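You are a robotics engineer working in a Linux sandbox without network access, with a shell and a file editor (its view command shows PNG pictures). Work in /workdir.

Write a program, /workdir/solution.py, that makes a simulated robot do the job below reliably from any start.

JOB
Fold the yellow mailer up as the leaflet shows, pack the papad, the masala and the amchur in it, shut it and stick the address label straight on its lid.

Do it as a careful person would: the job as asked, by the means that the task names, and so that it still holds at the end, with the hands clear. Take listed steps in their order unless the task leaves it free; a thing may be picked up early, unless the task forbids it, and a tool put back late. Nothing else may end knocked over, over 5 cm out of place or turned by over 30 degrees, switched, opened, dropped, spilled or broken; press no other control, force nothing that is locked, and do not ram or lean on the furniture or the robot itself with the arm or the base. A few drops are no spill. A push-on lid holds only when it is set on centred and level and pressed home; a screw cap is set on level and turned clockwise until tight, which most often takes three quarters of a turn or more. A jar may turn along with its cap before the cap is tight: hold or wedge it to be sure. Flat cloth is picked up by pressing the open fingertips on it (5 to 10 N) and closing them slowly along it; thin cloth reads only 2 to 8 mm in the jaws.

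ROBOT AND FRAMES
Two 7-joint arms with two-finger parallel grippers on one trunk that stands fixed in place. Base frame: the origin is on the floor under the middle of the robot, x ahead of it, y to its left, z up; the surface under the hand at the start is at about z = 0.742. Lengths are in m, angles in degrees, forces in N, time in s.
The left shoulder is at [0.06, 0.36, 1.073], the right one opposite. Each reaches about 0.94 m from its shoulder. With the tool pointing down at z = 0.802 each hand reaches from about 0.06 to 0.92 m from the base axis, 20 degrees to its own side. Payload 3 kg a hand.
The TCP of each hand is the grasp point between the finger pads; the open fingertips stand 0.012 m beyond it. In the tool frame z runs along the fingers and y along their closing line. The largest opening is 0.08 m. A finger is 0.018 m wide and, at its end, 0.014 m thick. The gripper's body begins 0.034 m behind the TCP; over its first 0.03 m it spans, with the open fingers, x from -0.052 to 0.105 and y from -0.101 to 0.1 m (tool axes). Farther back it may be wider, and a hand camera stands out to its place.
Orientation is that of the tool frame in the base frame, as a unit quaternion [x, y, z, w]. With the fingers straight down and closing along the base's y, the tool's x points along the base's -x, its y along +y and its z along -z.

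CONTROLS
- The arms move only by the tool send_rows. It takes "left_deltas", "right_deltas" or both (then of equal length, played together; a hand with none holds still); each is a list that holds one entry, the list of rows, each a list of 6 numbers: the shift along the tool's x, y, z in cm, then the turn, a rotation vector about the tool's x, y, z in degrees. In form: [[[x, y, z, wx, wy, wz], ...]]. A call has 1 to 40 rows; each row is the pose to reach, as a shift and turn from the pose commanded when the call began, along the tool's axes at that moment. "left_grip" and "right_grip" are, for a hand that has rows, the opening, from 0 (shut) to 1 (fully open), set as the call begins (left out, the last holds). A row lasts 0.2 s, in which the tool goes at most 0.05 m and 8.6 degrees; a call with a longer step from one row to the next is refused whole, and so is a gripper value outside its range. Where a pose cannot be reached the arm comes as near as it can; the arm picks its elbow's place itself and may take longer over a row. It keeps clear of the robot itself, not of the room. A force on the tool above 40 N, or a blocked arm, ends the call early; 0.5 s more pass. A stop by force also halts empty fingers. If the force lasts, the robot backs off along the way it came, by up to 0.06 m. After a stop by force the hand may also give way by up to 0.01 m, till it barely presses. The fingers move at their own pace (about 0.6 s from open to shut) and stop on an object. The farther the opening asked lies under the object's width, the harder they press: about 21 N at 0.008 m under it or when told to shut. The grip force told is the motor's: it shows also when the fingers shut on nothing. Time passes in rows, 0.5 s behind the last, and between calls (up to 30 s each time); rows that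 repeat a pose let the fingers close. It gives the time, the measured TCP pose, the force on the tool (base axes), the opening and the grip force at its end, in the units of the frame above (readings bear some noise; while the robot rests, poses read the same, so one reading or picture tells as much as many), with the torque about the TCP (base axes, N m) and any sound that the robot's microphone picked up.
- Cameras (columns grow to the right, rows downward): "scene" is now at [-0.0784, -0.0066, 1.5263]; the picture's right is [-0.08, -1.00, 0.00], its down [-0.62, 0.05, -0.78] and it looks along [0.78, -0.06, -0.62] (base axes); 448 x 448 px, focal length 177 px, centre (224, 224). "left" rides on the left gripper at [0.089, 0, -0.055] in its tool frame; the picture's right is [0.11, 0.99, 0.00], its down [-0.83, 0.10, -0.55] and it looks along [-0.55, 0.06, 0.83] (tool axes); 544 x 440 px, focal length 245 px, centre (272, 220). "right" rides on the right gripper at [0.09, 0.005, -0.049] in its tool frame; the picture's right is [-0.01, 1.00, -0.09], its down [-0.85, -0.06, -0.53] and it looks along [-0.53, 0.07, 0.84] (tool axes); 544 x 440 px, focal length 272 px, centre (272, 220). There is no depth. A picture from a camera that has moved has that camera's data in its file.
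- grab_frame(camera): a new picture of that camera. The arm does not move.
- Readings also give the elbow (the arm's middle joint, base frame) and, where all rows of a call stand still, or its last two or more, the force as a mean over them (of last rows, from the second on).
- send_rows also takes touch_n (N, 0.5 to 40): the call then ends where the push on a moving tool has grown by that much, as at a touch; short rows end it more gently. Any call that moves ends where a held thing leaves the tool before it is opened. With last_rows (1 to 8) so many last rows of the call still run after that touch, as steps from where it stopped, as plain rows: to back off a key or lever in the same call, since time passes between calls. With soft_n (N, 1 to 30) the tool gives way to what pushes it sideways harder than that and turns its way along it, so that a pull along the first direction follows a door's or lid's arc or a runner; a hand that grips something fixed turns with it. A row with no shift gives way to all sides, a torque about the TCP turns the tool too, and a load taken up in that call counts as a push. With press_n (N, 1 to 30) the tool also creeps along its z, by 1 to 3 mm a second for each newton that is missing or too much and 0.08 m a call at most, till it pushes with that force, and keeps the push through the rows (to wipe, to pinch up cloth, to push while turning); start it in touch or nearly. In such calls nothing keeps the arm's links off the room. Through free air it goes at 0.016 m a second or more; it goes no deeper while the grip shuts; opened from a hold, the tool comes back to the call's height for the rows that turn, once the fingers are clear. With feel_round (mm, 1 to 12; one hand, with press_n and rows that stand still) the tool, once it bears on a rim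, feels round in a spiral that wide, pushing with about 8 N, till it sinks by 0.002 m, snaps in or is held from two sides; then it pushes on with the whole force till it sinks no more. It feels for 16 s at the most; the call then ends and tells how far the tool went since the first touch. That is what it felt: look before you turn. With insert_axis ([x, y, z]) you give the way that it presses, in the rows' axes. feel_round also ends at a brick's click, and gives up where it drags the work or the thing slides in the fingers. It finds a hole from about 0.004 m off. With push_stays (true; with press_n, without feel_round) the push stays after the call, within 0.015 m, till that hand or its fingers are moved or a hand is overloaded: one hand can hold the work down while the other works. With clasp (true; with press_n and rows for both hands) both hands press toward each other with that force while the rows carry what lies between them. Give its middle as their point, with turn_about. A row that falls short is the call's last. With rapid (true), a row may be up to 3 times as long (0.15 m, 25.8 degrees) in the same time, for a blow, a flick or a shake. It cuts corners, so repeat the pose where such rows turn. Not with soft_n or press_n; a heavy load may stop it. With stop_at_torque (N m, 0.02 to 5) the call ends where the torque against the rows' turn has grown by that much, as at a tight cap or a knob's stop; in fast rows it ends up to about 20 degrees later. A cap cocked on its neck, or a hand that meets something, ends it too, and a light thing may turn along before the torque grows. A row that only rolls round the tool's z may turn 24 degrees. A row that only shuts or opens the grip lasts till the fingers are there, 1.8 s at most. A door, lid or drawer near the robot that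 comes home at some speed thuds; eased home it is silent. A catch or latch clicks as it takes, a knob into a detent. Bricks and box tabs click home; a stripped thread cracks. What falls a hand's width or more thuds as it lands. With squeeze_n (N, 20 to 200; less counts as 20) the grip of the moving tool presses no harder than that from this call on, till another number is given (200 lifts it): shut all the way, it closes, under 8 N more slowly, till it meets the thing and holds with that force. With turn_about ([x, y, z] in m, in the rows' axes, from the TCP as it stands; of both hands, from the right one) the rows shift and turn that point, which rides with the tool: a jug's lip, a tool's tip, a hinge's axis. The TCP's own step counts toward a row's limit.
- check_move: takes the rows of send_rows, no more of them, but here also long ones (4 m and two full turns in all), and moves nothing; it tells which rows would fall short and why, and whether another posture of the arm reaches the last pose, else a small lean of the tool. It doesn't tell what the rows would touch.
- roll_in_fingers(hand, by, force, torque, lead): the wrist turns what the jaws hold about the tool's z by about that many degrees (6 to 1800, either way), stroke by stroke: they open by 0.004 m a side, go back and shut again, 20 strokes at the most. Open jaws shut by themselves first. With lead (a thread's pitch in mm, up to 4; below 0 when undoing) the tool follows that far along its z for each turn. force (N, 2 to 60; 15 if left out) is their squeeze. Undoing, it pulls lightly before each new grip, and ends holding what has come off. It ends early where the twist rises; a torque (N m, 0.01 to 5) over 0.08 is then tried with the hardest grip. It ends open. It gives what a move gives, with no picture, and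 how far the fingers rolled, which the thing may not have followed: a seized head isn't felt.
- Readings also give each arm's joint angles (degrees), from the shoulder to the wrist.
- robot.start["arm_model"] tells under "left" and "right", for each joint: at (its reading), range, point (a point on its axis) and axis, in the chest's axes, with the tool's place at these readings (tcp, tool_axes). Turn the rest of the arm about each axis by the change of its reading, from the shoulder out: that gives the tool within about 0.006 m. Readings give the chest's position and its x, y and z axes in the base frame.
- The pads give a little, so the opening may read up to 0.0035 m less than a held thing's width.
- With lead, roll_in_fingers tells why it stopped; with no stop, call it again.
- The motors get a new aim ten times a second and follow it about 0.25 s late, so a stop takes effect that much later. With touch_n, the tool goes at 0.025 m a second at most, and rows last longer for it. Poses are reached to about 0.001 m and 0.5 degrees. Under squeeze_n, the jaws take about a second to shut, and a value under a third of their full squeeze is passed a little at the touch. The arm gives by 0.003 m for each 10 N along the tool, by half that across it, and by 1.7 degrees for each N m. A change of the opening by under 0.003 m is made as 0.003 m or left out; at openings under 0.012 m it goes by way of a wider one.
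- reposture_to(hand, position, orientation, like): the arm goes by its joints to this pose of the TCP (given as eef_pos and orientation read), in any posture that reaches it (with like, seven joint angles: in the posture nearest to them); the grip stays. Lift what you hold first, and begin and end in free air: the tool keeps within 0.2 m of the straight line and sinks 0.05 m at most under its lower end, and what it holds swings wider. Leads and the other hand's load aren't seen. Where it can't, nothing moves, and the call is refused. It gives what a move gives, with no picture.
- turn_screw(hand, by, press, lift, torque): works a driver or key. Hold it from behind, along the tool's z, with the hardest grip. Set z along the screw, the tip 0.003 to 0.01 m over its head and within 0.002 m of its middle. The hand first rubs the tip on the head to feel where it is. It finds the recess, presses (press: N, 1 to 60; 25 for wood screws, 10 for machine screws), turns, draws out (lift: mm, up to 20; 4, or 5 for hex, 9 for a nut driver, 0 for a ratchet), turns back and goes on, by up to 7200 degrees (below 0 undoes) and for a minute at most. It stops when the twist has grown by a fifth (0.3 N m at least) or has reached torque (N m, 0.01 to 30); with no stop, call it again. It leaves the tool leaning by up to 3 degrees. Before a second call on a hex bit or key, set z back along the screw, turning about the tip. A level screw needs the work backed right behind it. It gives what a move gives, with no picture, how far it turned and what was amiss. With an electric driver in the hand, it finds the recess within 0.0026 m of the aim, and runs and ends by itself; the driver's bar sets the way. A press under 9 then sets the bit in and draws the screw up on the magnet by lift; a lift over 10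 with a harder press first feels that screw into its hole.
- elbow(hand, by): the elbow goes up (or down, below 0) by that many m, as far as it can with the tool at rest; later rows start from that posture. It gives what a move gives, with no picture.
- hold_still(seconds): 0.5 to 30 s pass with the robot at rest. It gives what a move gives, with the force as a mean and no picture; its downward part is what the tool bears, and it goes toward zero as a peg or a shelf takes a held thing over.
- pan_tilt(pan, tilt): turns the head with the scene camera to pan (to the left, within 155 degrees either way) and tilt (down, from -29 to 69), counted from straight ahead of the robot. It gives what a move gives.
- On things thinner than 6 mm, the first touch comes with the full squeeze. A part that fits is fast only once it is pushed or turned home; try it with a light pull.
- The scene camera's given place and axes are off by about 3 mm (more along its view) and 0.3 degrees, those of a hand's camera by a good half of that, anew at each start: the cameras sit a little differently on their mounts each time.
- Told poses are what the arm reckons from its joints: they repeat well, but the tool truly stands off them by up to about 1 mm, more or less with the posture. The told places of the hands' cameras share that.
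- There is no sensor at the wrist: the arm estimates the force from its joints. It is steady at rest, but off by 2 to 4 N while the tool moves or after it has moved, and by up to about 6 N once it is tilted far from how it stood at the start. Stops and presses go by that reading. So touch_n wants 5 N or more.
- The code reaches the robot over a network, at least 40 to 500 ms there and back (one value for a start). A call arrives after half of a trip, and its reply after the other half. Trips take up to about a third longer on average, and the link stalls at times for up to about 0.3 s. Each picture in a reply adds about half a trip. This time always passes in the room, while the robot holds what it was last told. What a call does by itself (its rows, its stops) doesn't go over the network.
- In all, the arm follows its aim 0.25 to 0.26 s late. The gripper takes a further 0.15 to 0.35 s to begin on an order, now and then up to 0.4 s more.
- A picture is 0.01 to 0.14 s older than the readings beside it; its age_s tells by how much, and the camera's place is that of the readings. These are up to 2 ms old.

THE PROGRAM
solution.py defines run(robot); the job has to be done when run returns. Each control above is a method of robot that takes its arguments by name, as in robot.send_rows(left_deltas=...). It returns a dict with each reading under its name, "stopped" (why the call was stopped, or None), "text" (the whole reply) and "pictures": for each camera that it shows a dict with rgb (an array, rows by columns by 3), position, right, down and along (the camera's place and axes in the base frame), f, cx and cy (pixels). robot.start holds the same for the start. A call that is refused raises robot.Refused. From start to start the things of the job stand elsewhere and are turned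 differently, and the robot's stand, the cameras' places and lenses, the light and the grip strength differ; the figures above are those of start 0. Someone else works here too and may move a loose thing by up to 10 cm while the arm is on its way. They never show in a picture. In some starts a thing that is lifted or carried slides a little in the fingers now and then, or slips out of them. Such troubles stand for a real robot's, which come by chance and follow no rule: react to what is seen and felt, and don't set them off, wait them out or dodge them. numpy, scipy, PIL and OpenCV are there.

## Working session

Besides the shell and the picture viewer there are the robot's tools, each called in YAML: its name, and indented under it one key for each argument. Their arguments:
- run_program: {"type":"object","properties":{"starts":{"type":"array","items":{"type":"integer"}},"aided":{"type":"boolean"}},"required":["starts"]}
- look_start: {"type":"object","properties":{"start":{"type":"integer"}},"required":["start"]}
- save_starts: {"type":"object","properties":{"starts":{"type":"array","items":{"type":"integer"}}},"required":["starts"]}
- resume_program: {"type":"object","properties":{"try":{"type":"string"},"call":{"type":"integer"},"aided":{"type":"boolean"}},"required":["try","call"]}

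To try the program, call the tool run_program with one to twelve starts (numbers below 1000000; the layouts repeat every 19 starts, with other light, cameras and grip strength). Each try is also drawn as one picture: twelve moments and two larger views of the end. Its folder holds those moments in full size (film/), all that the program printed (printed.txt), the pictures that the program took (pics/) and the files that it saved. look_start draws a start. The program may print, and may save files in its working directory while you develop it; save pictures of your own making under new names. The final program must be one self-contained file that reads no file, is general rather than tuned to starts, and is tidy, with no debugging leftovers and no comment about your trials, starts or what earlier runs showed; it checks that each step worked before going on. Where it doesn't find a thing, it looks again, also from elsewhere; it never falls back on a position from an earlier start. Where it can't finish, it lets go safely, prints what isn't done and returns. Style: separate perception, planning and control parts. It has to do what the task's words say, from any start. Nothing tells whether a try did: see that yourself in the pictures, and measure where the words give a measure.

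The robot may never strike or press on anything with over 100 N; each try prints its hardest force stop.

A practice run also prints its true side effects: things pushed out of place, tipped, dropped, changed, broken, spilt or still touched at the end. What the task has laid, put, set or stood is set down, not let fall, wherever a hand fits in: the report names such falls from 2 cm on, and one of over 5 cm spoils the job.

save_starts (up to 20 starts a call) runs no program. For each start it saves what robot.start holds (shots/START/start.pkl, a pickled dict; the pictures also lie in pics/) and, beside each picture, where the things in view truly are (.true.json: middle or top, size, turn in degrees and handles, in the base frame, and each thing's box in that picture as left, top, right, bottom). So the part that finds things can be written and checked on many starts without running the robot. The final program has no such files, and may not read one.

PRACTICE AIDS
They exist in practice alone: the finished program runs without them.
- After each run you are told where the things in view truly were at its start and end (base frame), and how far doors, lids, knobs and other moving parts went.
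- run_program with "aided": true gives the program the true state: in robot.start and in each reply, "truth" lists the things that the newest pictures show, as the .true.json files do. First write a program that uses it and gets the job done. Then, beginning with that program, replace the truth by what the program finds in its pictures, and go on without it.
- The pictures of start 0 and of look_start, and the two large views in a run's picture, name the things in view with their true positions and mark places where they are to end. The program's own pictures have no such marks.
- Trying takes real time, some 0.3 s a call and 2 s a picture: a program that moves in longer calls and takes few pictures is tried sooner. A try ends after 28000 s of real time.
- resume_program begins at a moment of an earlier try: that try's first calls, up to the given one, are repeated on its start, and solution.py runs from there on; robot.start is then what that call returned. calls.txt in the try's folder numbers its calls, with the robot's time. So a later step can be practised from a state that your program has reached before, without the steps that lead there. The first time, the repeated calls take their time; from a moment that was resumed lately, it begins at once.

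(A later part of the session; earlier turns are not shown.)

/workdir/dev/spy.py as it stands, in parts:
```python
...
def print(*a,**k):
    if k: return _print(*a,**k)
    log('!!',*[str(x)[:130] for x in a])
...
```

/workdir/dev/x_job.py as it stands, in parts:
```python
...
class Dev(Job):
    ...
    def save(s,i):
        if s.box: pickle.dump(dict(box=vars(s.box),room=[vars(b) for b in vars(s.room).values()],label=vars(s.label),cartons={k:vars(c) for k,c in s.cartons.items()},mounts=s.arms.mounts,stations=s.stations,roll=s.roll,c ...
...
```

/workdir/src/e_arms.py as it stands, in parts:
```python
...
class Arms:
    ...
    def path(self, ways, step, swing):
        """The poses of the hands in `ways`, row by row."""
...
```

View /workdir/runs/100_start148/film.png

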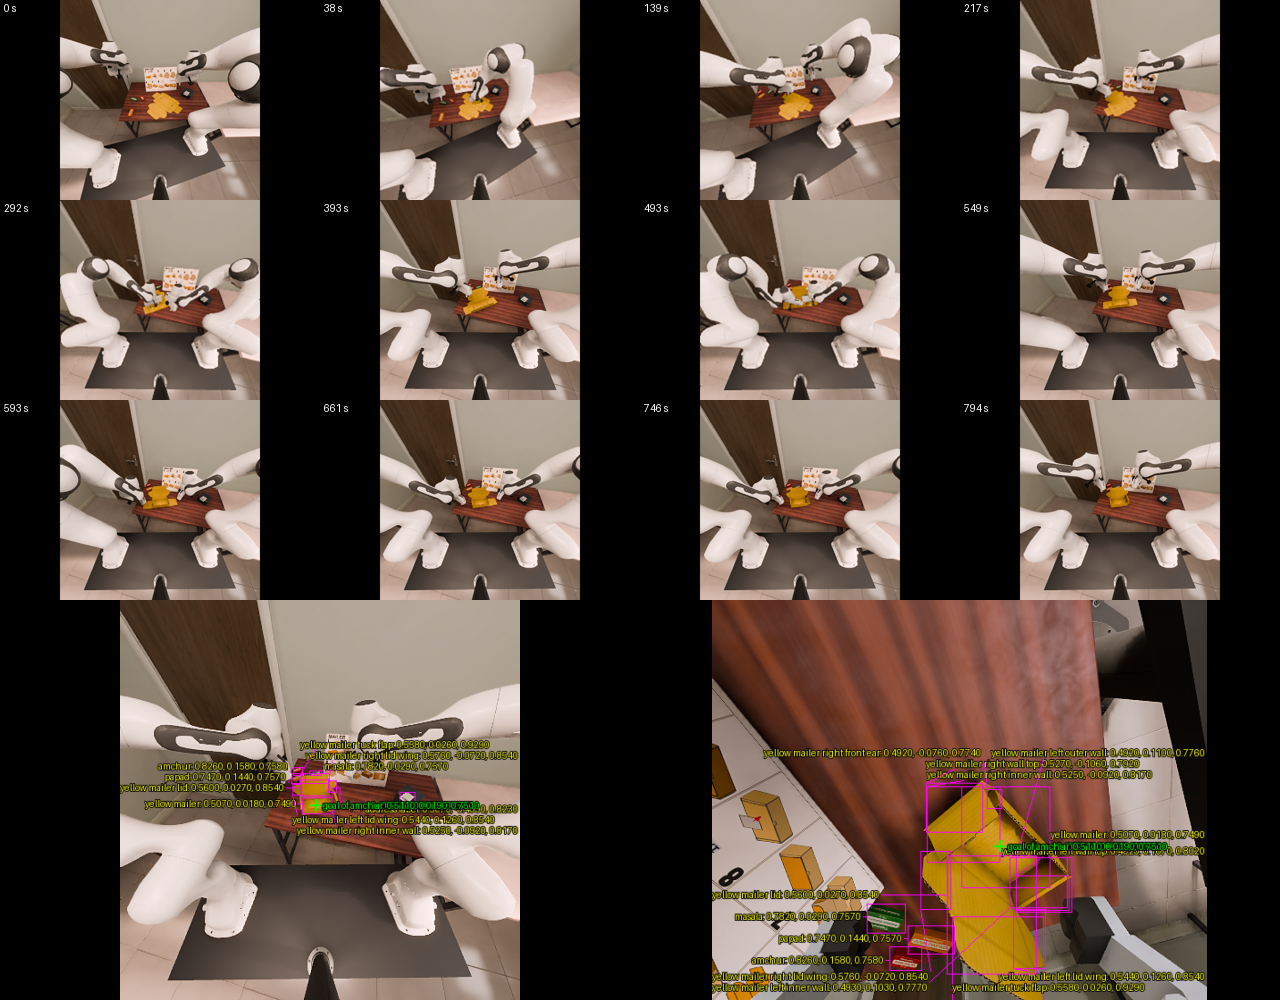

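View /workdir/tmp/ends100.png

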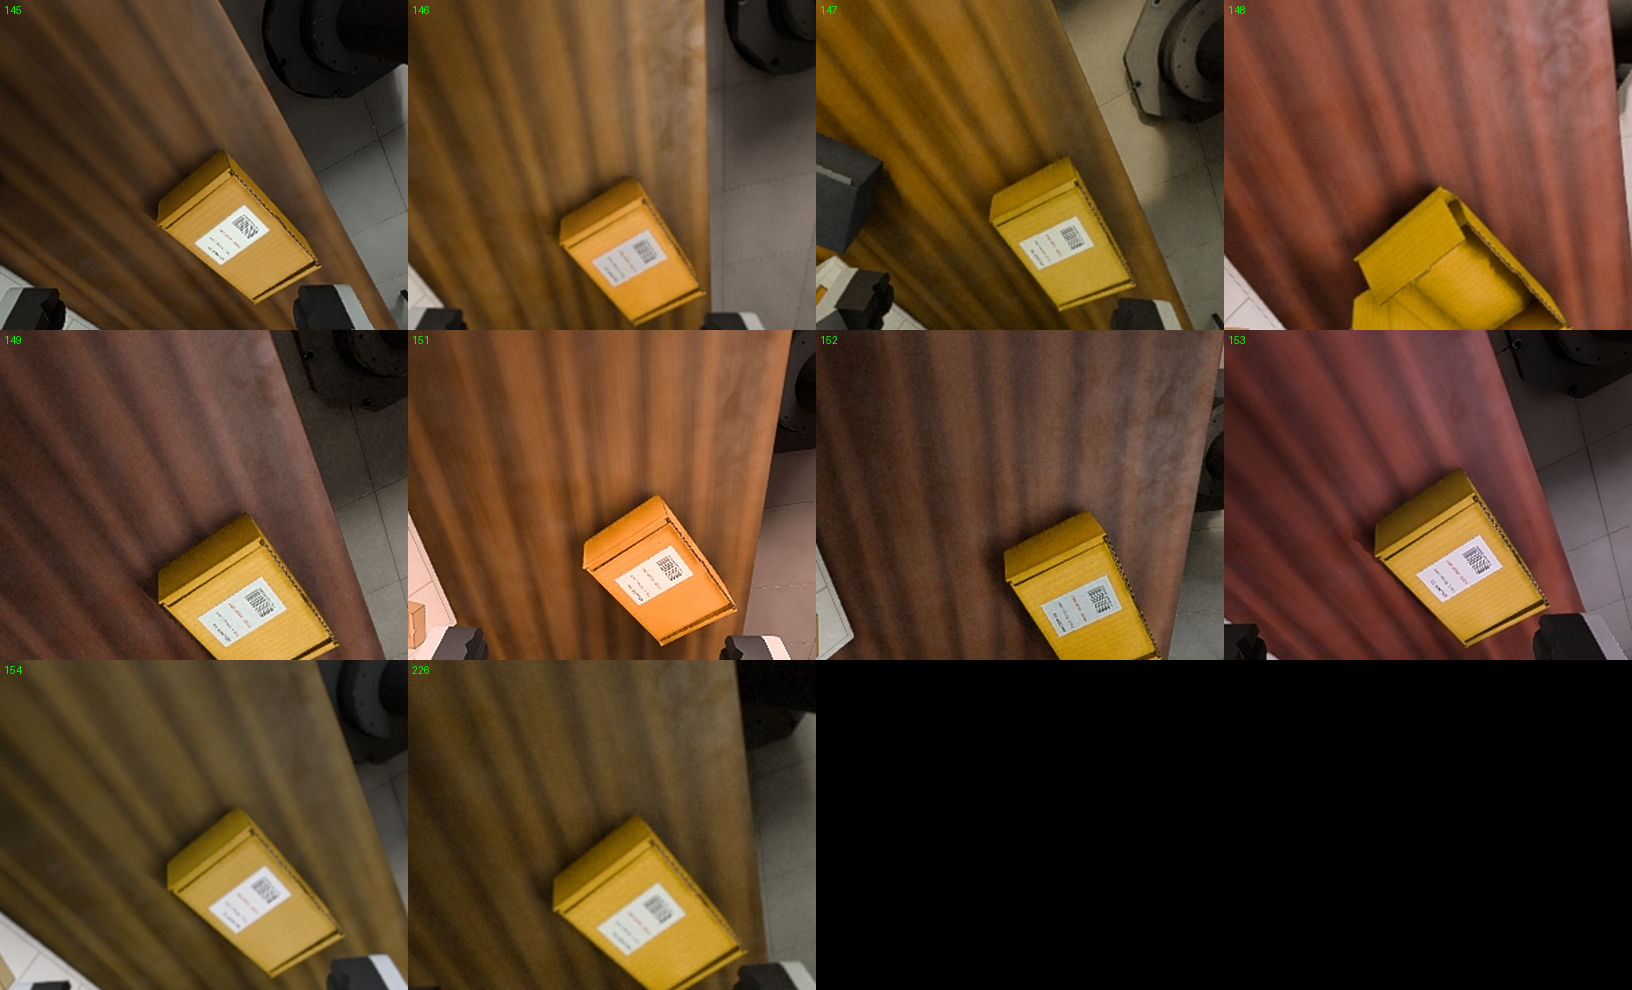

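View /workdir/tmp/packed100.png

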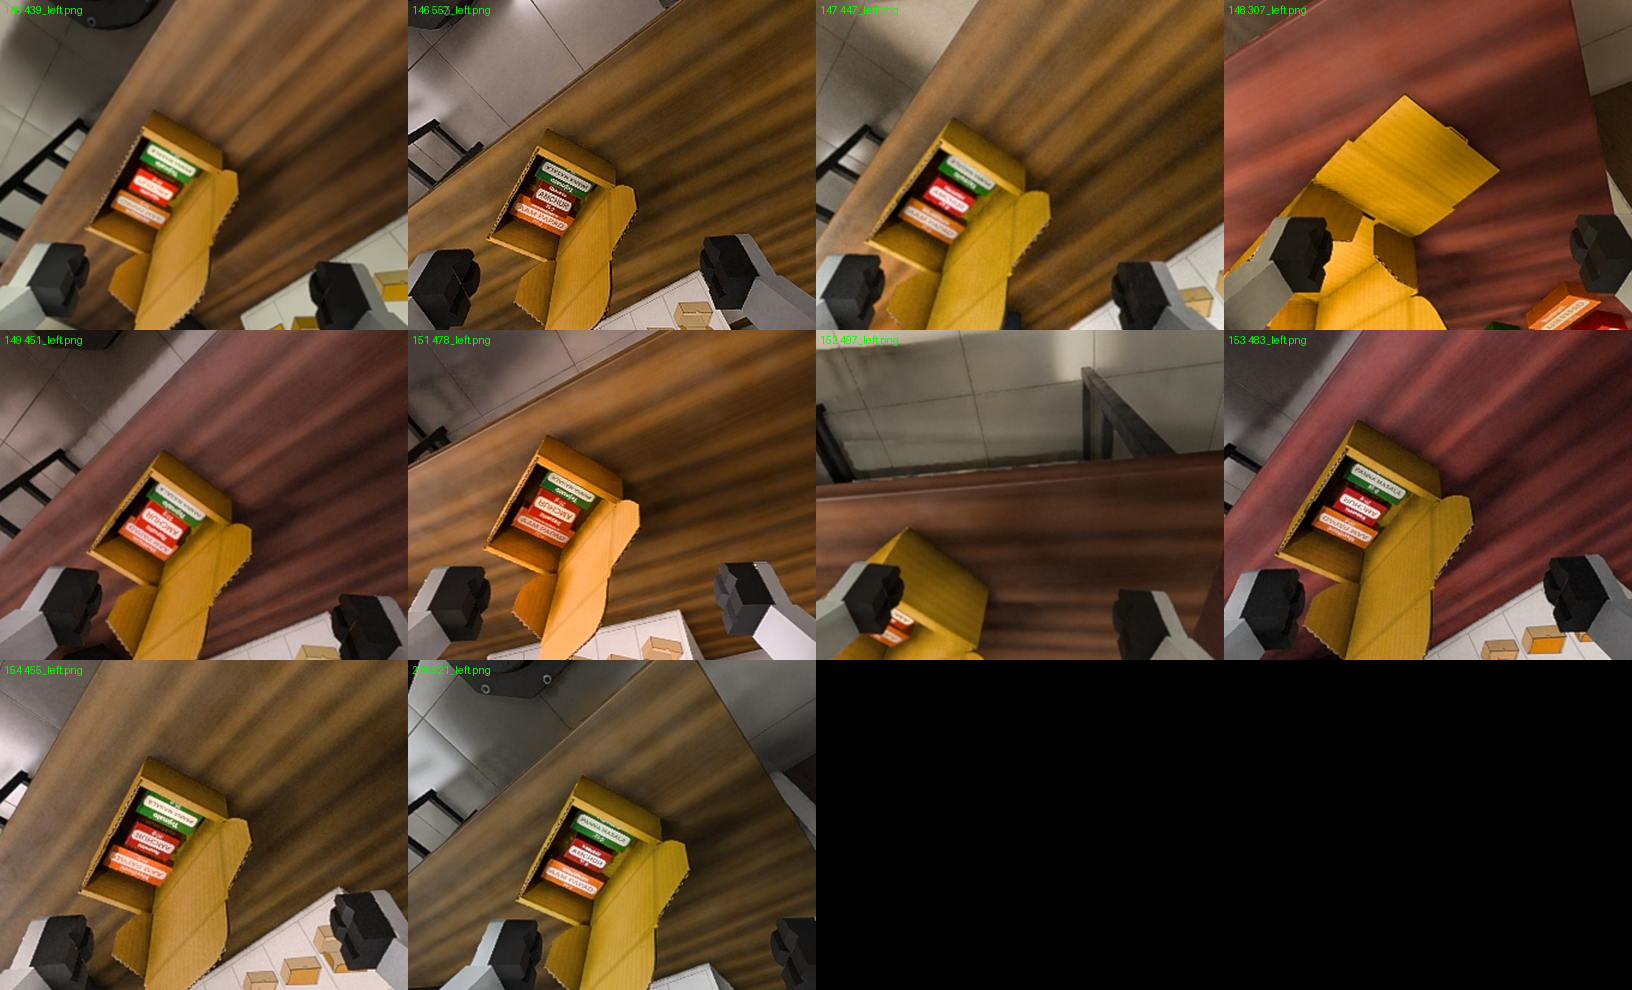

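```bash
cd /workdir && python3 - <<'E'
import glob,os,math
from PIL import Image
fs=sorted(glob.glob('runs/100_start152/pics/*_left.png'),key=lambda f:int(os.path.basename(f).split('_')[0]))
fs=[f for f in fs if 455<int(os.path.basename(f).split('_')[0])<530]
print(fs)
im=Image.new('RGB',(360*4,290))
for i,f in enumerate(fs[-5:-1]): im.paste(Image.open(f).convert('RGB').resize((360,290)),(360*i,0))
im.save('tmp/a.png')
d={145:((.461,.057),(.497,-.123),-78),146:((.696,.185),(.727,.023),-79),147:((.508,.054),(.54,-.118),-79),149:((.575,.15),(.601,-.005),-80),226:((.464,.065),(.488,-.111),-83),151:((.53,.036),(.579,-.115),-73),152:((.575,-.021),(.62,-.198),-77),153:((.521,.113),(.549,-.054),-80),154:((.522,.036),(.573,-.141),-74)}
for k,(a,b,t) in d.items(): print(k, round(t-math.degrees(math.atan2(b[1]-a[1],b[0]-a[0])),1))
E
wc -l src/*.py; grep -n "def " src/[f-z]_*.py | cut -c1-140; cat dev/mk.sh
```

```text
['runs/100_start152/pics/456_left.png', 'runs/100_start152/pics/465_left.png', 'runs/100_start152/pics/470_left.png', 'runs/100_start152/pics/480_left.png', 'runs/100_start152/pics/491_left.png', 'runs/100_start152/pics/497_left.png', 'runs/100_start152/pics/507_left.png', 'runs/100_start152/pics/518_left.png', 'runs/100_start152/pics/524_left.png']
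145 0.7
146 0.2
147 0.5
149 0.5
226 -0.8
151 -1.0
152 -1.3
153 0.5
154 -0.1
   270 src/a_geometry.py
   295 src/b_fit.py
   195 src/c_room.py
   249 src/d_1folds.py
   253 src/d_2layout.py
   163 src/d_3pack.py
   166 src/e_arms.py
   662 src/f_job.py
    15 src/g_run.py
  2268 total
src/f_job.py:15:    def __init__(self, robot):
src/f_job.py:26:    def station(self):
src/f_job.py:30:    def tall(self):
src/f_job.py:36:    def nudge(self, hand, u=0., v=0., z=0., **options):
src/f_job.py:39:    def jaws(self, hand, opening, **options):
src/f_job.py:42:    def press(self, hand, pose, opening=JAWS, force=18, over=0.08):
src/f_job.py:46:    def bear(self, hand, force, play=0.004):
src/f_job.py:58:    def hold_floor(self, u, over=0.08):
src/f_job.py:63:    def hold_wall(self, hand, u, **stance):
src/f_job.py:70:    def leave_wall(self, hand):
src/f_job.py:73:    def feel_edge(self, hand, pose_at):
src/f_job.py:83:    def feel_table(self, hand, pose, opening=None):
src/f_job.py:94:    def survey(self):
src/f_job.py:134:    def track(self, **expected):
src/f_job.py:143:    def watch(self, ahead=0., **expected):
src/f_job.py:156:    def watch_pose(self, hand):
src/f_job.py:159:    def unwind(self, hand):
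src/f_job.py:163:    def ready(self, left=ELBOW_OUT, right=ELBOW_OUT):
src/f_job.py:171:    def folded(self, slack=10, **hinges):
src/f_job.py:177:    def rolled(self, hand):
src/f_job.py:185:    def packed(self, name):
src/f_job.py:192:    def shut(self):
src/f_job.py:199:    def labelled(self):
src/f_job.py:205:    def find_carton(self, name, hand):
src/f_job.py:219:    def others(self, name):
src/f_job.py:222:    def free_carton(self, name, hand):
src/f_job.py:236:    def take(self, name, hand):
src/f_job.py:257:    def let_go(self, hand, opening):
src/f_job.py:261:    def set_down(self, place):
src/f_job.py:268:    def put_back(self):
src/f_job.py:273:    def note_slip(self):
src/f_job.py:279:    def park(self, name, hand, place):
src/f_job.py:284:    def make_room(self):
src/f_job.py:290:    def slide(self, ways_at):
src/f_job.py:306:    def drag(self):
src/f_job.py:322:    def pry(self, hand, pose_at, radius, bite, top):
src/f_job.py:332:    def fold_front(self):
src/f_job.py:353:    def fold_back(self):
src/f_job.py:378:    def swing_ear(self, hand, wall):
src/f_job.py:388:    def fold_ear(self, hand, wall):
src/f_job.py:407:    def roll_side(self, hand):
src/f_job.py:438:    def push(self, hand, pose, opening=None, **options):
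src/f_job.py:446:    def lock(self, hand, u):
src/f_job.py:471:    def pack(self, name):
src/f_job.py:491:    def fold_wing(self, hand):
src/f_job.py:509:    def fold_flap(self):
src/f_job.py:524:    def tuck(self):
src/f_job.py:541:    def turn_box(self):
src/f_job.py:548:    def take_label(self):
src/f_job.py:575:    def lay_label(self):
src/f_job.py:594:    def press_label(self):
src/f_job.py:606:    def withdraw(self):
src/f_job.py:622:    def attempt(self, title, step, worked=None, tries=TRIES):
src/f_job.py:640:    def steps(self):
src/g_run.py:3:def run(robot):
#!/bin/bash
# mk.sh TRUTH FIRST LAST FROM
cd /workdir; (cat src/[a-f]_*.py dev/spy.py; echo "TRUTH,FIRST,LAST,FROM=${1:-0},${2:-0},${3:-99},'$4'"; cat dev/x_job.py $X) > solution.py; python3 -m py_compile solution.py
```

View /workdir/tmp/a.png

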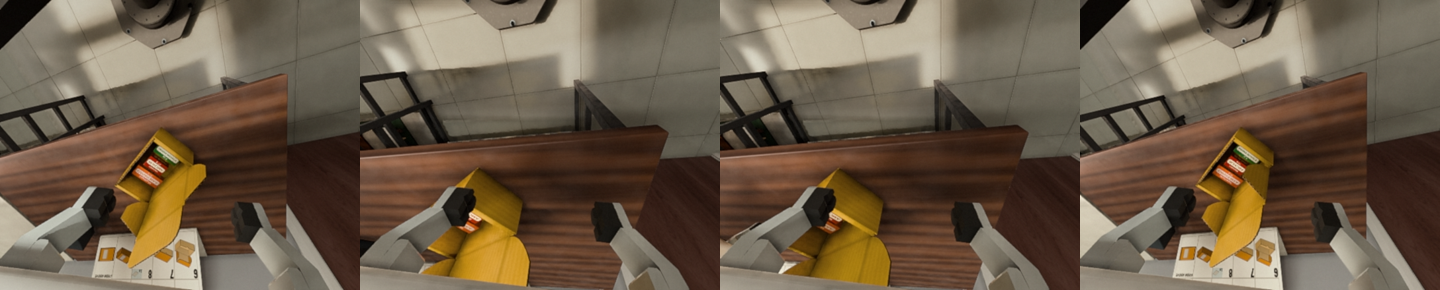

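```bash
cd /workdir && sed -n 1,200p src/f_job.py
```

```text
TRIES = 3
CARTON_TRIES = 8                        # a carton may slip or be moved more than once, and is easily taken again
FORCE_LIMIT = 40                        # at which the robot stops a move, N
STIFFNESS = 3000                        # of an arm along its tool, N/m
ELBOW_OUT = 0.14                        # an elbow that stands outward keeps the wrist off the other arm
USUAL_BLANK = Mailer(0, 0, 0.742, 0, 0.178, 0.107, 0.058)
BLANK_SPREADS = dict(x=0.03, y=0.03, yaw=8, length=0.015, width=0.006, height=0.005)


class Job:
    """The steps of the job. Each begins by looking where things are, and ends by checking what it did."""

    def __init__(self, robot):
        self.robot, self.arms = robot, Arms(robot)
        self.go = self.arms.go
        self.box = self.room = self.label = None
        self.stations = None        # where the mailer is in the two stages of the work: x, y, yaw
        self.carried = None         # the carton that was last taken and not let go
        self.roll = None            # which way round the hand holds the label
        self.troubled = False       # whether something went wrong in the last step
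        self.cartons, self.views, self.surveys = {}, [], itertools.count()

    @property
    def station(self):
        return self.stations[int(stands(self.box))]

    @property
    def tall(self):
        """The parts of the mailer that a hand near the table has to keep clear of."""
        return [self.box, standing_lid(self.box)] if stands(self.box) else []

    # ---- Small moves

    def nudge(self, hand, u=0., v=0., z=0., **options):
        self.go(hand, nudged(self.box, self.arms.aim[hand], u, v, z), **options)

    def jaws(self, hand, opening, **options):
        self.go(hand, self.arms.aim[hand], opening, hold=1, **options)

    def press(self, hand, pose, opening=JAWS, force=18, over=0.08):
        self.go(hand, [raised(pose, over), raised(pose, 0.004)], opening)
        self.go(hand, raised(pose, -force / STIFFNESS), step=0.0015)

    def bear(self, hand, force, play=0.004):
        """Goes down till the hand presses with about this force, but not if it sinks by more than `play`."""
        lowest = self.arms.pose(hand)[2] - play
        for _ in range(7):
            missing = force - self.arms.force(hand)[2]
            if missing < 0.2 * force:
                return
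            if self.arms.pose(hand)[2] < lowest:
                break
            self.nudge(hand, z=-max(0.0025, missing / STIFFNESS), step=0.002)
        raise Failed('found nothing to hold down')

    def hold_floor(self, u, over=0.08):
        self.press('left', floor_hold(self.box, 'left', u), force=20, over=over)
        self.nudge('left', v=-0.003)
        self.bear('left', 26)

    def hold_wall(self, hand, u, **stance):
        pose = wall_hold(self.box, hand, u, **stance)
        self.go(hand, [raised(pose, 0.03), raised(pose, 0.005)], JAWS)
        self.bear(hand, 6 + max(self.arms.force(hand)[2], 0), 0.01)      # the reading may be off in free air
        self.nudge(hand, v=0.0025, step=0.002)
        self.bear(hand, 20)

    def leave_wall(self, hand):
        self.go(hand, [raised(self.arms.aim[hand], 0.03), standby_pose(self.box, hand)])

    def feel_edge(self, hand, pose_at):
        """Moves a finger along pose_at(distance) till a panel's edge holds it back. Returns that distance."""
        way, done = unit(pose_at(0.01)[:3] - pose_at(0)[:3]), -0.007
        for distance in (0.0025, 0.005, 0.0075):
            self.go(hand, [pose_at(part) for part in np.arange(distance, done + 1e-4, -0.0025)[::-1]])
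            done, reached = distance, (self.arms.pose(hand) - pose_at(0))[:3] @ way
            if distance - reached > 0.0015:
                return reached - 0.0003
        raise Failed('felt no edge')

    def feel_table(self, hand, pose, opening=None):
        """Sets the fingertips on the table. Returns how much higher than reckoned it is; beyond its edge, hardly any."""
        self.go(hand, [raised(pose, z) for z in (0.04, 0.004, 0.001, -0.0015, -0.0038)], opening)
        z = self.arms.pose(hand)[2] - pose[2] + 0.0002
        if z < -0.0029:
            z = 0
            self.go(hand, raised(pose, z))
        return z

    # ---- Looking

    def survey(self):
        """Finds and measures the blank, corrects the cameras by it, and finds everything else on the table."""
        arms, aside = self.arms, 0.04 * next(self.surveys)
        box, fit = find_blank(arms.look('scene'), USUAL_BLANK, BLANK_SPREADS)
        middle = box.to_base((0, 0.05, 0)) if fit > 0.5 else np.array([0.6, 0, box.z])
        above = {hand: np.array([min(middle[0] - 0.03, 0.6) - aside, middle[1] - s * (0.25 + aside), box.z + 0.36, 0, 15, 0])
                 for hand, s in SIGN.items()}
        arms.move(above, JAWS)
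        self.robot.pan_tilt(pan=math.degrees(math.atan2(middle[1], middle[0])), tilt=50)
        wide = [arms.look(camera) for camera in CAMERAS]
        box, fit = max((find_blank(view, USUAL_BLANK, BLANK_SPREADS) for view in wide), key=lambda found: found[1])
        if fit < 0.6:
            raise Failed('the flat mailer is not to be seen')
        box, _ = fit_edges(box, dict(BLANK_SPREADS, z=0.01), wide[:2], blank_edge)
        views, feeler = list(wide), min(HANDS, key=lambda hand: abs(np.linalg.norm(box.origin[:2] - shoulder(hand)) - 0.55))
        self.go('right', shifted(above['right'], (0, -0.1, 0)))
        for hand, s in SIGN.items():
            for pose in measuring_poses(box, hand):
                self.go(hand, pose)
                views.append(arms.look(hand))
            if hand == feeler:
                touch = tip_pose(box.origin + CARD * UP, bearing(hand, box.origin))
                self.go(hand, [raised(touch, 0.04), raised(touch, 0.012)], 0)
                if not self.go(hand, raised(touch, -0.015), step=0.0012, touch_n=7):
                    raise Failed('felt no table')
                box = box.but(z=tip_of(arms.pose(hand))[2] - CARD + 0.0003)
                self.go(hand, raised(touch, 0.2))
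            self.go(hand, shifted(above[hand], (0, -0.1 * s, -0.1)), JAWS)
        self.box, found = fit_edges(box, BLANK_SPREADS, views, blank_edge, mounts=CAMERAS)
        if quality(found) < 0.7:
            for mount in arms.mounts.values():
                mount[:] = 0
            raise Failed('the pictures of the mailer do not agree')
        table = find_table(wide[:2], self.box)
        self.label, fit = find_label(wide[:2], table)
        self.room = Room(table, find_leaflet(wide, table), feeder_under(self.label))
        self.cartons = find_cartons(wide[:2], table, (self.room.leaflet, self.room.feeder))
        if fit < 0.5 or len(self.cartons) < len(CARTONS):
            raise Failed('the label or a carton is not to be seen')

    def track(self, **expected):
        """Looks where the mailer is now; `expected` are hinge angles that should have changed."""
        self.views = [self.arms.look(camera) for camera in CAMERAS]
        box, fit = follow_mailer(self.box.but(**expected), self.views, expected)
        if fit < 0.42:
            raise Failed('the mailer is not where it was')
        self.box = box
        return box

    def watch(self, ahead=0., **expected):
        """Takes both hands high above the mailer's sides, and looks at it from there, or else from higher up.

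        Unless they go `ahead`, their cameras see the standing front wall edge-on.
        """
        poses = {hand: nudged(self.box, self.watch_pose(hand), v=ahead) for hand in HANDS}
        self.arms.move(poses, JAWS)
        with contextlib.suppress(Failed):
            return self.track(**expected)
        self.arms.move({hand: raised(pose, 0.1) for hand, pose in poses.items()})
        self.box = search_place(self.box.but(**expected), [self.arms.look(hand) for hand in HANDS], 0.28, 60)
        return self.track(**expected)

    def watch_pose(self, hand):
        return watch_pose(self.box.but(yaw=self.station[2]), hand)

    def unwind(self, hand):
        """Takes an arm, by its joints, from any posture in free air to where it watches."""
        self.arms.reposture(hand, self.watch_pose(hand), self.arms.usual_joints(hand, self.watch_pose(hand), 0))

    def ready(self, left=ELBOW_OUT, right=ELBOW_OUT):
        """Sets the elbows, and brings both hands down from where they watch."""
        poses = {hand: standby_pose(self.box, hand) for hand in HANDS}
        for hand, out in zip(HANDS, (left, right)):
            self.arms.settle(hand, poses[hand], out)
        self.arms.move(poses, JAWS)
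        return self.track()

    def folded(self, slack=10, **hinges):
        """Whether hinges are seen to rest near these angles. After trouble, they have to be seen clearly."""
        box = self.watch(0.06 * ('front' in hinges), **hinges)
        return all(box.get(name) > angle - slack and panel_quality(box, self.views, name) > 0.6 * self.troubled
                   for name, angle in hinges.items())

    def rolled(self, hand):
        """Whether a side wall has clicked home and is seen to stay up."""
        if self.arms.clicked:
            parts = 'outer', 'rim', 'inner', 'front_ear', 'back_ear'
            self.box = self.box.but(front=89, back=88, **{f'{hand}_{part}': 90 for part in parts})
        self.box = find_side(self.watch(), self.views, hand)
        return self.box.get(hand + '_outer') > 80

    def packed(self, name):
        """Whether a carton is seen in the box, or else was let go in it and is not seen beside it."""
        box = self.watch()
        finds = [find_cartons([view], self.room.table, (), box.origin, 0.12, CARD) for view in self.views[:2]]
        seen = [found[name] for found in finds if name in found] or [self.cartons[name]]
        return any(box.gap(carton.origin) < -0.02 for carton in seen)

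    def shut(self):
        """Whether the lid is seen to stay down."""
        box = self.watch(lid=90)
        down = lid_is_shut(box, self.views)
        self.box = box.but(lid=90, flap=90) if down else find_open_lid(box.but(flap=76), self.views)
        return down

    def labelled(self):
        """Whether the label has been pressed all over and is seen straight on the lid."""
```

```bash
cd /workdir && sed -n 318,470p src/f_job.py; sed -n 604,662p src/f_job.py; cat src/g_run.py
```

```text
        raise Failed('the mailer does not slide into place')

    # ---- Folding

    def pry(self, hand, pose_at, radius, bite, top):
        """Lifts a flat panel by friction on its edge, so far that it stays a little off the table."""
        z = self.feel_table(hand, pose_at(0, radius + 0.007))
        radius -= self.feel_edge(hand, lambda distance: pose_at(0, radius - distance, z))
        scale = 0.055 / radius
        self.go(hand, [pose_at(angle, radius - bite, z)
                       for angle in (2 * scale, 6 * scale, *np.arange(12 * scale, top, 7 * scale), top)])
        self.go(hand, [pose_at(angle, radius - bite * angle / top, z) for angle in (top - 8, top - 16, top - 24)]
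                + [pose_at(top - 24, radius + 0.02, z)])

    def fold_front(self):
        box = self.ready(right=0.2)
        self.go('right', at(box, (0.1, -0.2, 0.1), 90), JAWS)
        if box.get('front') < 6:
            self.hold_floor(-0.035)
            self.pry('right', *front_pry(box), bite=0.0038, top=35)
            self.nudge('left', z=0.018)
            box = self.track(front=12)
            if box.get('front') < 3:
                raise Failed('the front wall did not lift')
        self.hold_floor(0.012 - box.length / 2, 0.01 if box.get('front') < 20 else 0.08)
        self.go('right', nudged(box, front_pose(box, 5), v=-0.008), step=0.01)
        self.go('right', [front_pose(box, angle) for angle in range(5, 91, 5)])
        self.box = box.but(front=86)
        box = self.track()
        self.go('right', [front_pose(box, angle) for angle in range(95, 146, 5)])
        self.arms.wait(11)
        self.go('right', [front_pose(box, angle) for angle in range(140, 49, -10)])
        self.nudge('right', 0.06, 0, 0.09)
        self.nudge('left', v=0.01, z=0.085)

    def fold_back(self):
        """First so far that the lid's weight cannot tip the mailer; then, held from the side, all the way."""
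        box = self.ready()
        self.go('left', at(box, (-0.2, 0.15, 0.1), -71), 0)
        if box.get('back') < 36:
            self.press('right', floor_hold(box, 'right', box.length / 2 - 0.035))
            box = self.track(back=4)        # unless it is held down, a half creased blank rocks onto its lid
            if box.get('back') < 4:
                self.pry('left', *back_pry(box), bite=0.003, top=38)
            way = [back_pose(box, angle) for angle in range(2, 87, 4) if angle > box.get('back') - 8]
            self.go('left', [nudged(box, way[0], v=0.02, z=0.035), nudged(box, way[0], v=0.008)] + way)
            self.arms.wait(9)
            self.go('left', [back_pose(box, angle) for angle in range(80, 31, -8)])
            self.go('right', [raised(self.arms.aim['right'], 0.02), at(box, (0.19, -0.005, 0.03)), at(box, (0.19, 0, 0.08), 90)])
            box = self.track(back=42)
            if box.get('back') < 22:
                raise Failed('the back wall did not rise')
        self.press('right', panel_hold(box, 'right', 90, 10), 0.068, 16)
        self.go('left', [back_pose(box, angle) for angle in range(30, 151, 4)])
        self.arms.wait(11)
        self.go('left', [back_pose(box, angle) for angle in range(146, 57, -8)])
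        self.nudge('left', -0.1, 0.01)
        self.nudge('right', z=0.09)
        self.go('left', raised(standby_pose(box, 'left'), 0.04))

    def swing_ear(self, hand, wall):
        box, s = self.box, SIGN[hand]
        first = ear_pose(box, hand, wall, -12)
        beside = nudged(box, first, u=s * 0.045, z=0.025)
        self.go(hand, [beside, first], JAWS)
        self.go(hand, [ear_pose(box, hand, wall, angle) for angle in (*np.linspace(-5, 61, 10), *range(70, 141, 10))])
        self.arms.wait(8)
        self.go(hand, [ear_pose(box, hand, wall, angle) for angle in range(126, 65, -12)])
        self.go(hand, [nudged(box, self.arms.aim[hand], u=s * 0.07, z=0.01), beside])

    def fold_ear(self, hand, wall):
        box = self.ready(left=0. if hand == 'left' else ELBOW_OUT)
        if hand == 'left':
            self.press('right', panel_hold(box, 'right'), 0.064, 25, 0.07)
            self.swing_ear(hand, wall)
            self.nudge('right', z=0.1)
        elif wall == 'back':
            pose = crease_hold(box, 'left')
            way = [nudged(box, pose, v=-0.012, z=0.085), nudged(box, pose, v=-0.008, z=0.012)]
            self.go('left', way)
            self.press('left', pose, force=25, over=0.004)
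            self.swing_ear(hand, wall)
            self.go('left', way[::-1] + [standby_pose(box, 'left')])
        else:
            self.hold_wall('left', 0.03)
            self.swing_ear(hand, wall)
            self.leave_wall('left')
        self.go(hand, standby_pose(box, hand))

    def roll_side(self, hand):
        """Raises a side wall and rolls it over the ears, till its tab clicks into the floor."""
        s, holder = SIGN[hand], OTHER[hand]
        self.hold_wall(holder, self.ready(left=0. if hand == 'left' else ELBOW_OUT).length / 2 - 0.028)
        box, self.arms.clicked = self.track(), False
        hinge = box.length / 2
        if box.get(hand + '_rim') + box.get(hand + '_inner') > 82:
            strokes = [righting_way(box, hand), side_strokes(box, hand, hinge)[-1]]
        else:
            z = self.feel_table(hand, side_pose(box, hand, hinge, bite=-0.007), side_opening(box))
            with contextlib.suppress(Failed):       # once it has been lifted, the edge stands off the table
                hinge -= self.feel_edge(hand, lambda bite: raised(side_pose(box, hand, hinge, bite=bite), z))
            strokes = side_strokes(box, hand, hinge)
            strokes[0] = [raised(pose, z) for pose in strokes[0]]
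        for stroke in strokes:
            self.go(hand, stroke, side_opening(box))
        self.go(hand, at(box, (s * (hinge - 0.0115), SIDE_V, box.height - 0.032)), 0.028, step=0.002, hold=2)
        if box.get(holder + '_outer') < 45:
            self.nudge(holder, v=0.005, step=0.002)
        else:
            self.leave_wall(holder)
        self.lock(hand, s * (hinge - RIM / 2))
        if not self.arms.clicked:
            self.go(hand, sum(side_strokes(box, hand, hinge)[2:], [])[::-1], side_opening(box))
            raise Failed(f'the {hand} wall does not click home')
        u = box.to_local(self.arms.pose(hand)[:3])[0] - s * 0.005
        self.go(hand, lock_pose(box, hand, u, 0.006), 0.036)
        self.go(hand, lock_pose(box, hand, u, 0.075))
        self.leave_wall(holder)
        self.go(hand, standby_pose(box, hand), JAWS)

    def push(self, hand, pose, opening=None, **options):
        """Presses toward a pose as far as the force limit allows, unless the tab has clicked. Returns the force."""
        with contextlib.suppress(Failed):
            if not self.arms.clicked:
                self.go(hand, pose, opening, **options)
            return np.linalg.norm(self.arms.force(hand))
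        return FORCE_LIMIT

    def lock(self, hand, u):
        """Pinches the double wall, then presses its rim down with the palm while the fingers loosely guide it.

        Friction lets the tab go only a little way each time, so both are repeated till it clicks.
        """
        box, arms, depth = self.box, self.arms, 0.0065
        for opening in (0.0132, 0.0136, 0.013, 0.014, 0.0132, 0.0146, 0.0128, 0.0138, 0.0134, 0.015):
            self.push(hand, lock_pose(box, hand, u, 0.013), 0, step=0.002, hold=6)
            u, pinched = box.to_local(arms.pose(hand)[:3])[0], arms.opening(hand)
            if arms.clicked or pinched < 0.0055:
                return
            self.push(hand, lock_pose(box, hand, u, 0.013), max(opening, pinched + 0.0035), hold=4)
            for lean in (10, 12, 10, 12, 13, 14):
                self.push(hand, lock_pose(box, hand, u, 0.005, lean), step=0.003, swing=2)
                if pinched >= 0.0115:
                    break
                force = self.push(hand, lock_pose(box, hand, u, -depth, lean), step=0.0015, hold=3)
                depth = min(depth + np.clip((31 - force) / STIFFNESS, -0.002, 0.002), 0.014)
                if arms.squeeze(hand) > 12:
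                    break
            self.push(hand, arms.aim[hand], arms.opening(hand) + 0.005, hold=1)
            self.push(hand, lock_pose(box, hand, u, 0.013), step=0.004, swing=3)

    # ---- Packing and shutting

    # ---- The whole job

    def withdraw(self):
        """Lifts the hands off the work, first the one that moved last while the other still holds it down."""
        level = (self.box or USUAL_BLANK).z + 0.27
        for hands, most in ((self.arms.moved, 0.07), (HANDS, 0.12)):
            poses = {hand: self.arms.aim[hand] for hand in hands}
            with contextlib.suppress(Failed):
                self.arms.move({hand: raised(pose, np.clip(level - pose[2], 0, most)) for hand, pose in poses.items()}, step=0.015)
        if self.stations is None:
            return
        for hand in sorted(HANDS, key=lambda hand: SIGN[hand] * (self.watch_pose(hand) - self.arms.aim[hand])[1]):
            try:
                self.go(hand, self.watch_pose(hand), JAWS)
            except Failed:
                with contextlib.suppress(Failed):
                    self.unwind(hand)

    def attempt(self, title, step, worked=None, tries=TRIES):
        """Does a step till `worked` says that it has. Steps without such a check fail by themselves."""
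        for _ in range(tries):
            try:
                self.troubled = False
                step()
                if worked is None:
                    return
            except Failed as error:
                self.troubled = True
                print(f'While trying to {title}: {error}')
                self.note_slip()
                self.withdraw()
            with contextlib.suppress(Failed):
                if worked is not None and worked():
                    return
        raise GaveUp(title)

    def steps(self):
        """The steps in the leaflet's order: what each does, the action, its check, and how often it is tried."""
        yield 'find the things', self.survey
        yield 'make room', self.make_room
        yield 'slide the mailer into reach', self.drag
        yield 'fold up the front wall', self.fold_front, partial(self.folded, front=82)
        yield 'fold up the back wall', self.fold_back, partial(self.folded, back=82, lid=4)
        yield 'slide the mailer to where its sides are free', self.drag
        for hand, wall in itertools.product(HANDS[::-1], ('back', 'front')):
            yield (f'fold in the {hand} {wall} ear', partial(self.fold_ear, hand, wall),
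                   partial(self.folded, 14, **{f'{hand}_{wall}_ear': 81}))
        for hand in HANDS:
            yield f'roll the {hand} wall over', partial(self.roll_side, hand), partial(self.rolled, hand)
        for name in CARTONS:
            yield f'pack the {name}', partial(self.pack, name), partial(self.packed, name), CARTON_TRIES
        for hand in HANDS[::-1]:
            yield f'fold in the {hand} wing', partial(self.fold_wing, hand), partial(self.folded, **{hand + '_wing': 91})
        yield 'fold the flap', self.fold_flap, partial(self.folded, 16, flap=76, lid=9)
        yield 'shut the lid', self.tuck, self.shut
        yield 'turn the box for labelling', self.turn_box
        yield 'take the label', self.take_label, lambda: self.arms.carrier
        yield 'lay the label on the lid', self.lay_label
        yield 'press the label on straight', self.press_label, self.labelled


def run(robot):
    job = Job(robot)
    steps = list(job.steps())
    try:
        while steps:
            job.attempt(*steps[0])
            del steps[0]
        print('The mailer is folded, packed, shut and labelled.')
    except GaveUp:
        with contextlib.suppress(Failed):
            job.put_back()
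        job.withdraw()
        print('Not done:', '; '.join(title for title, *_ in steps))
```

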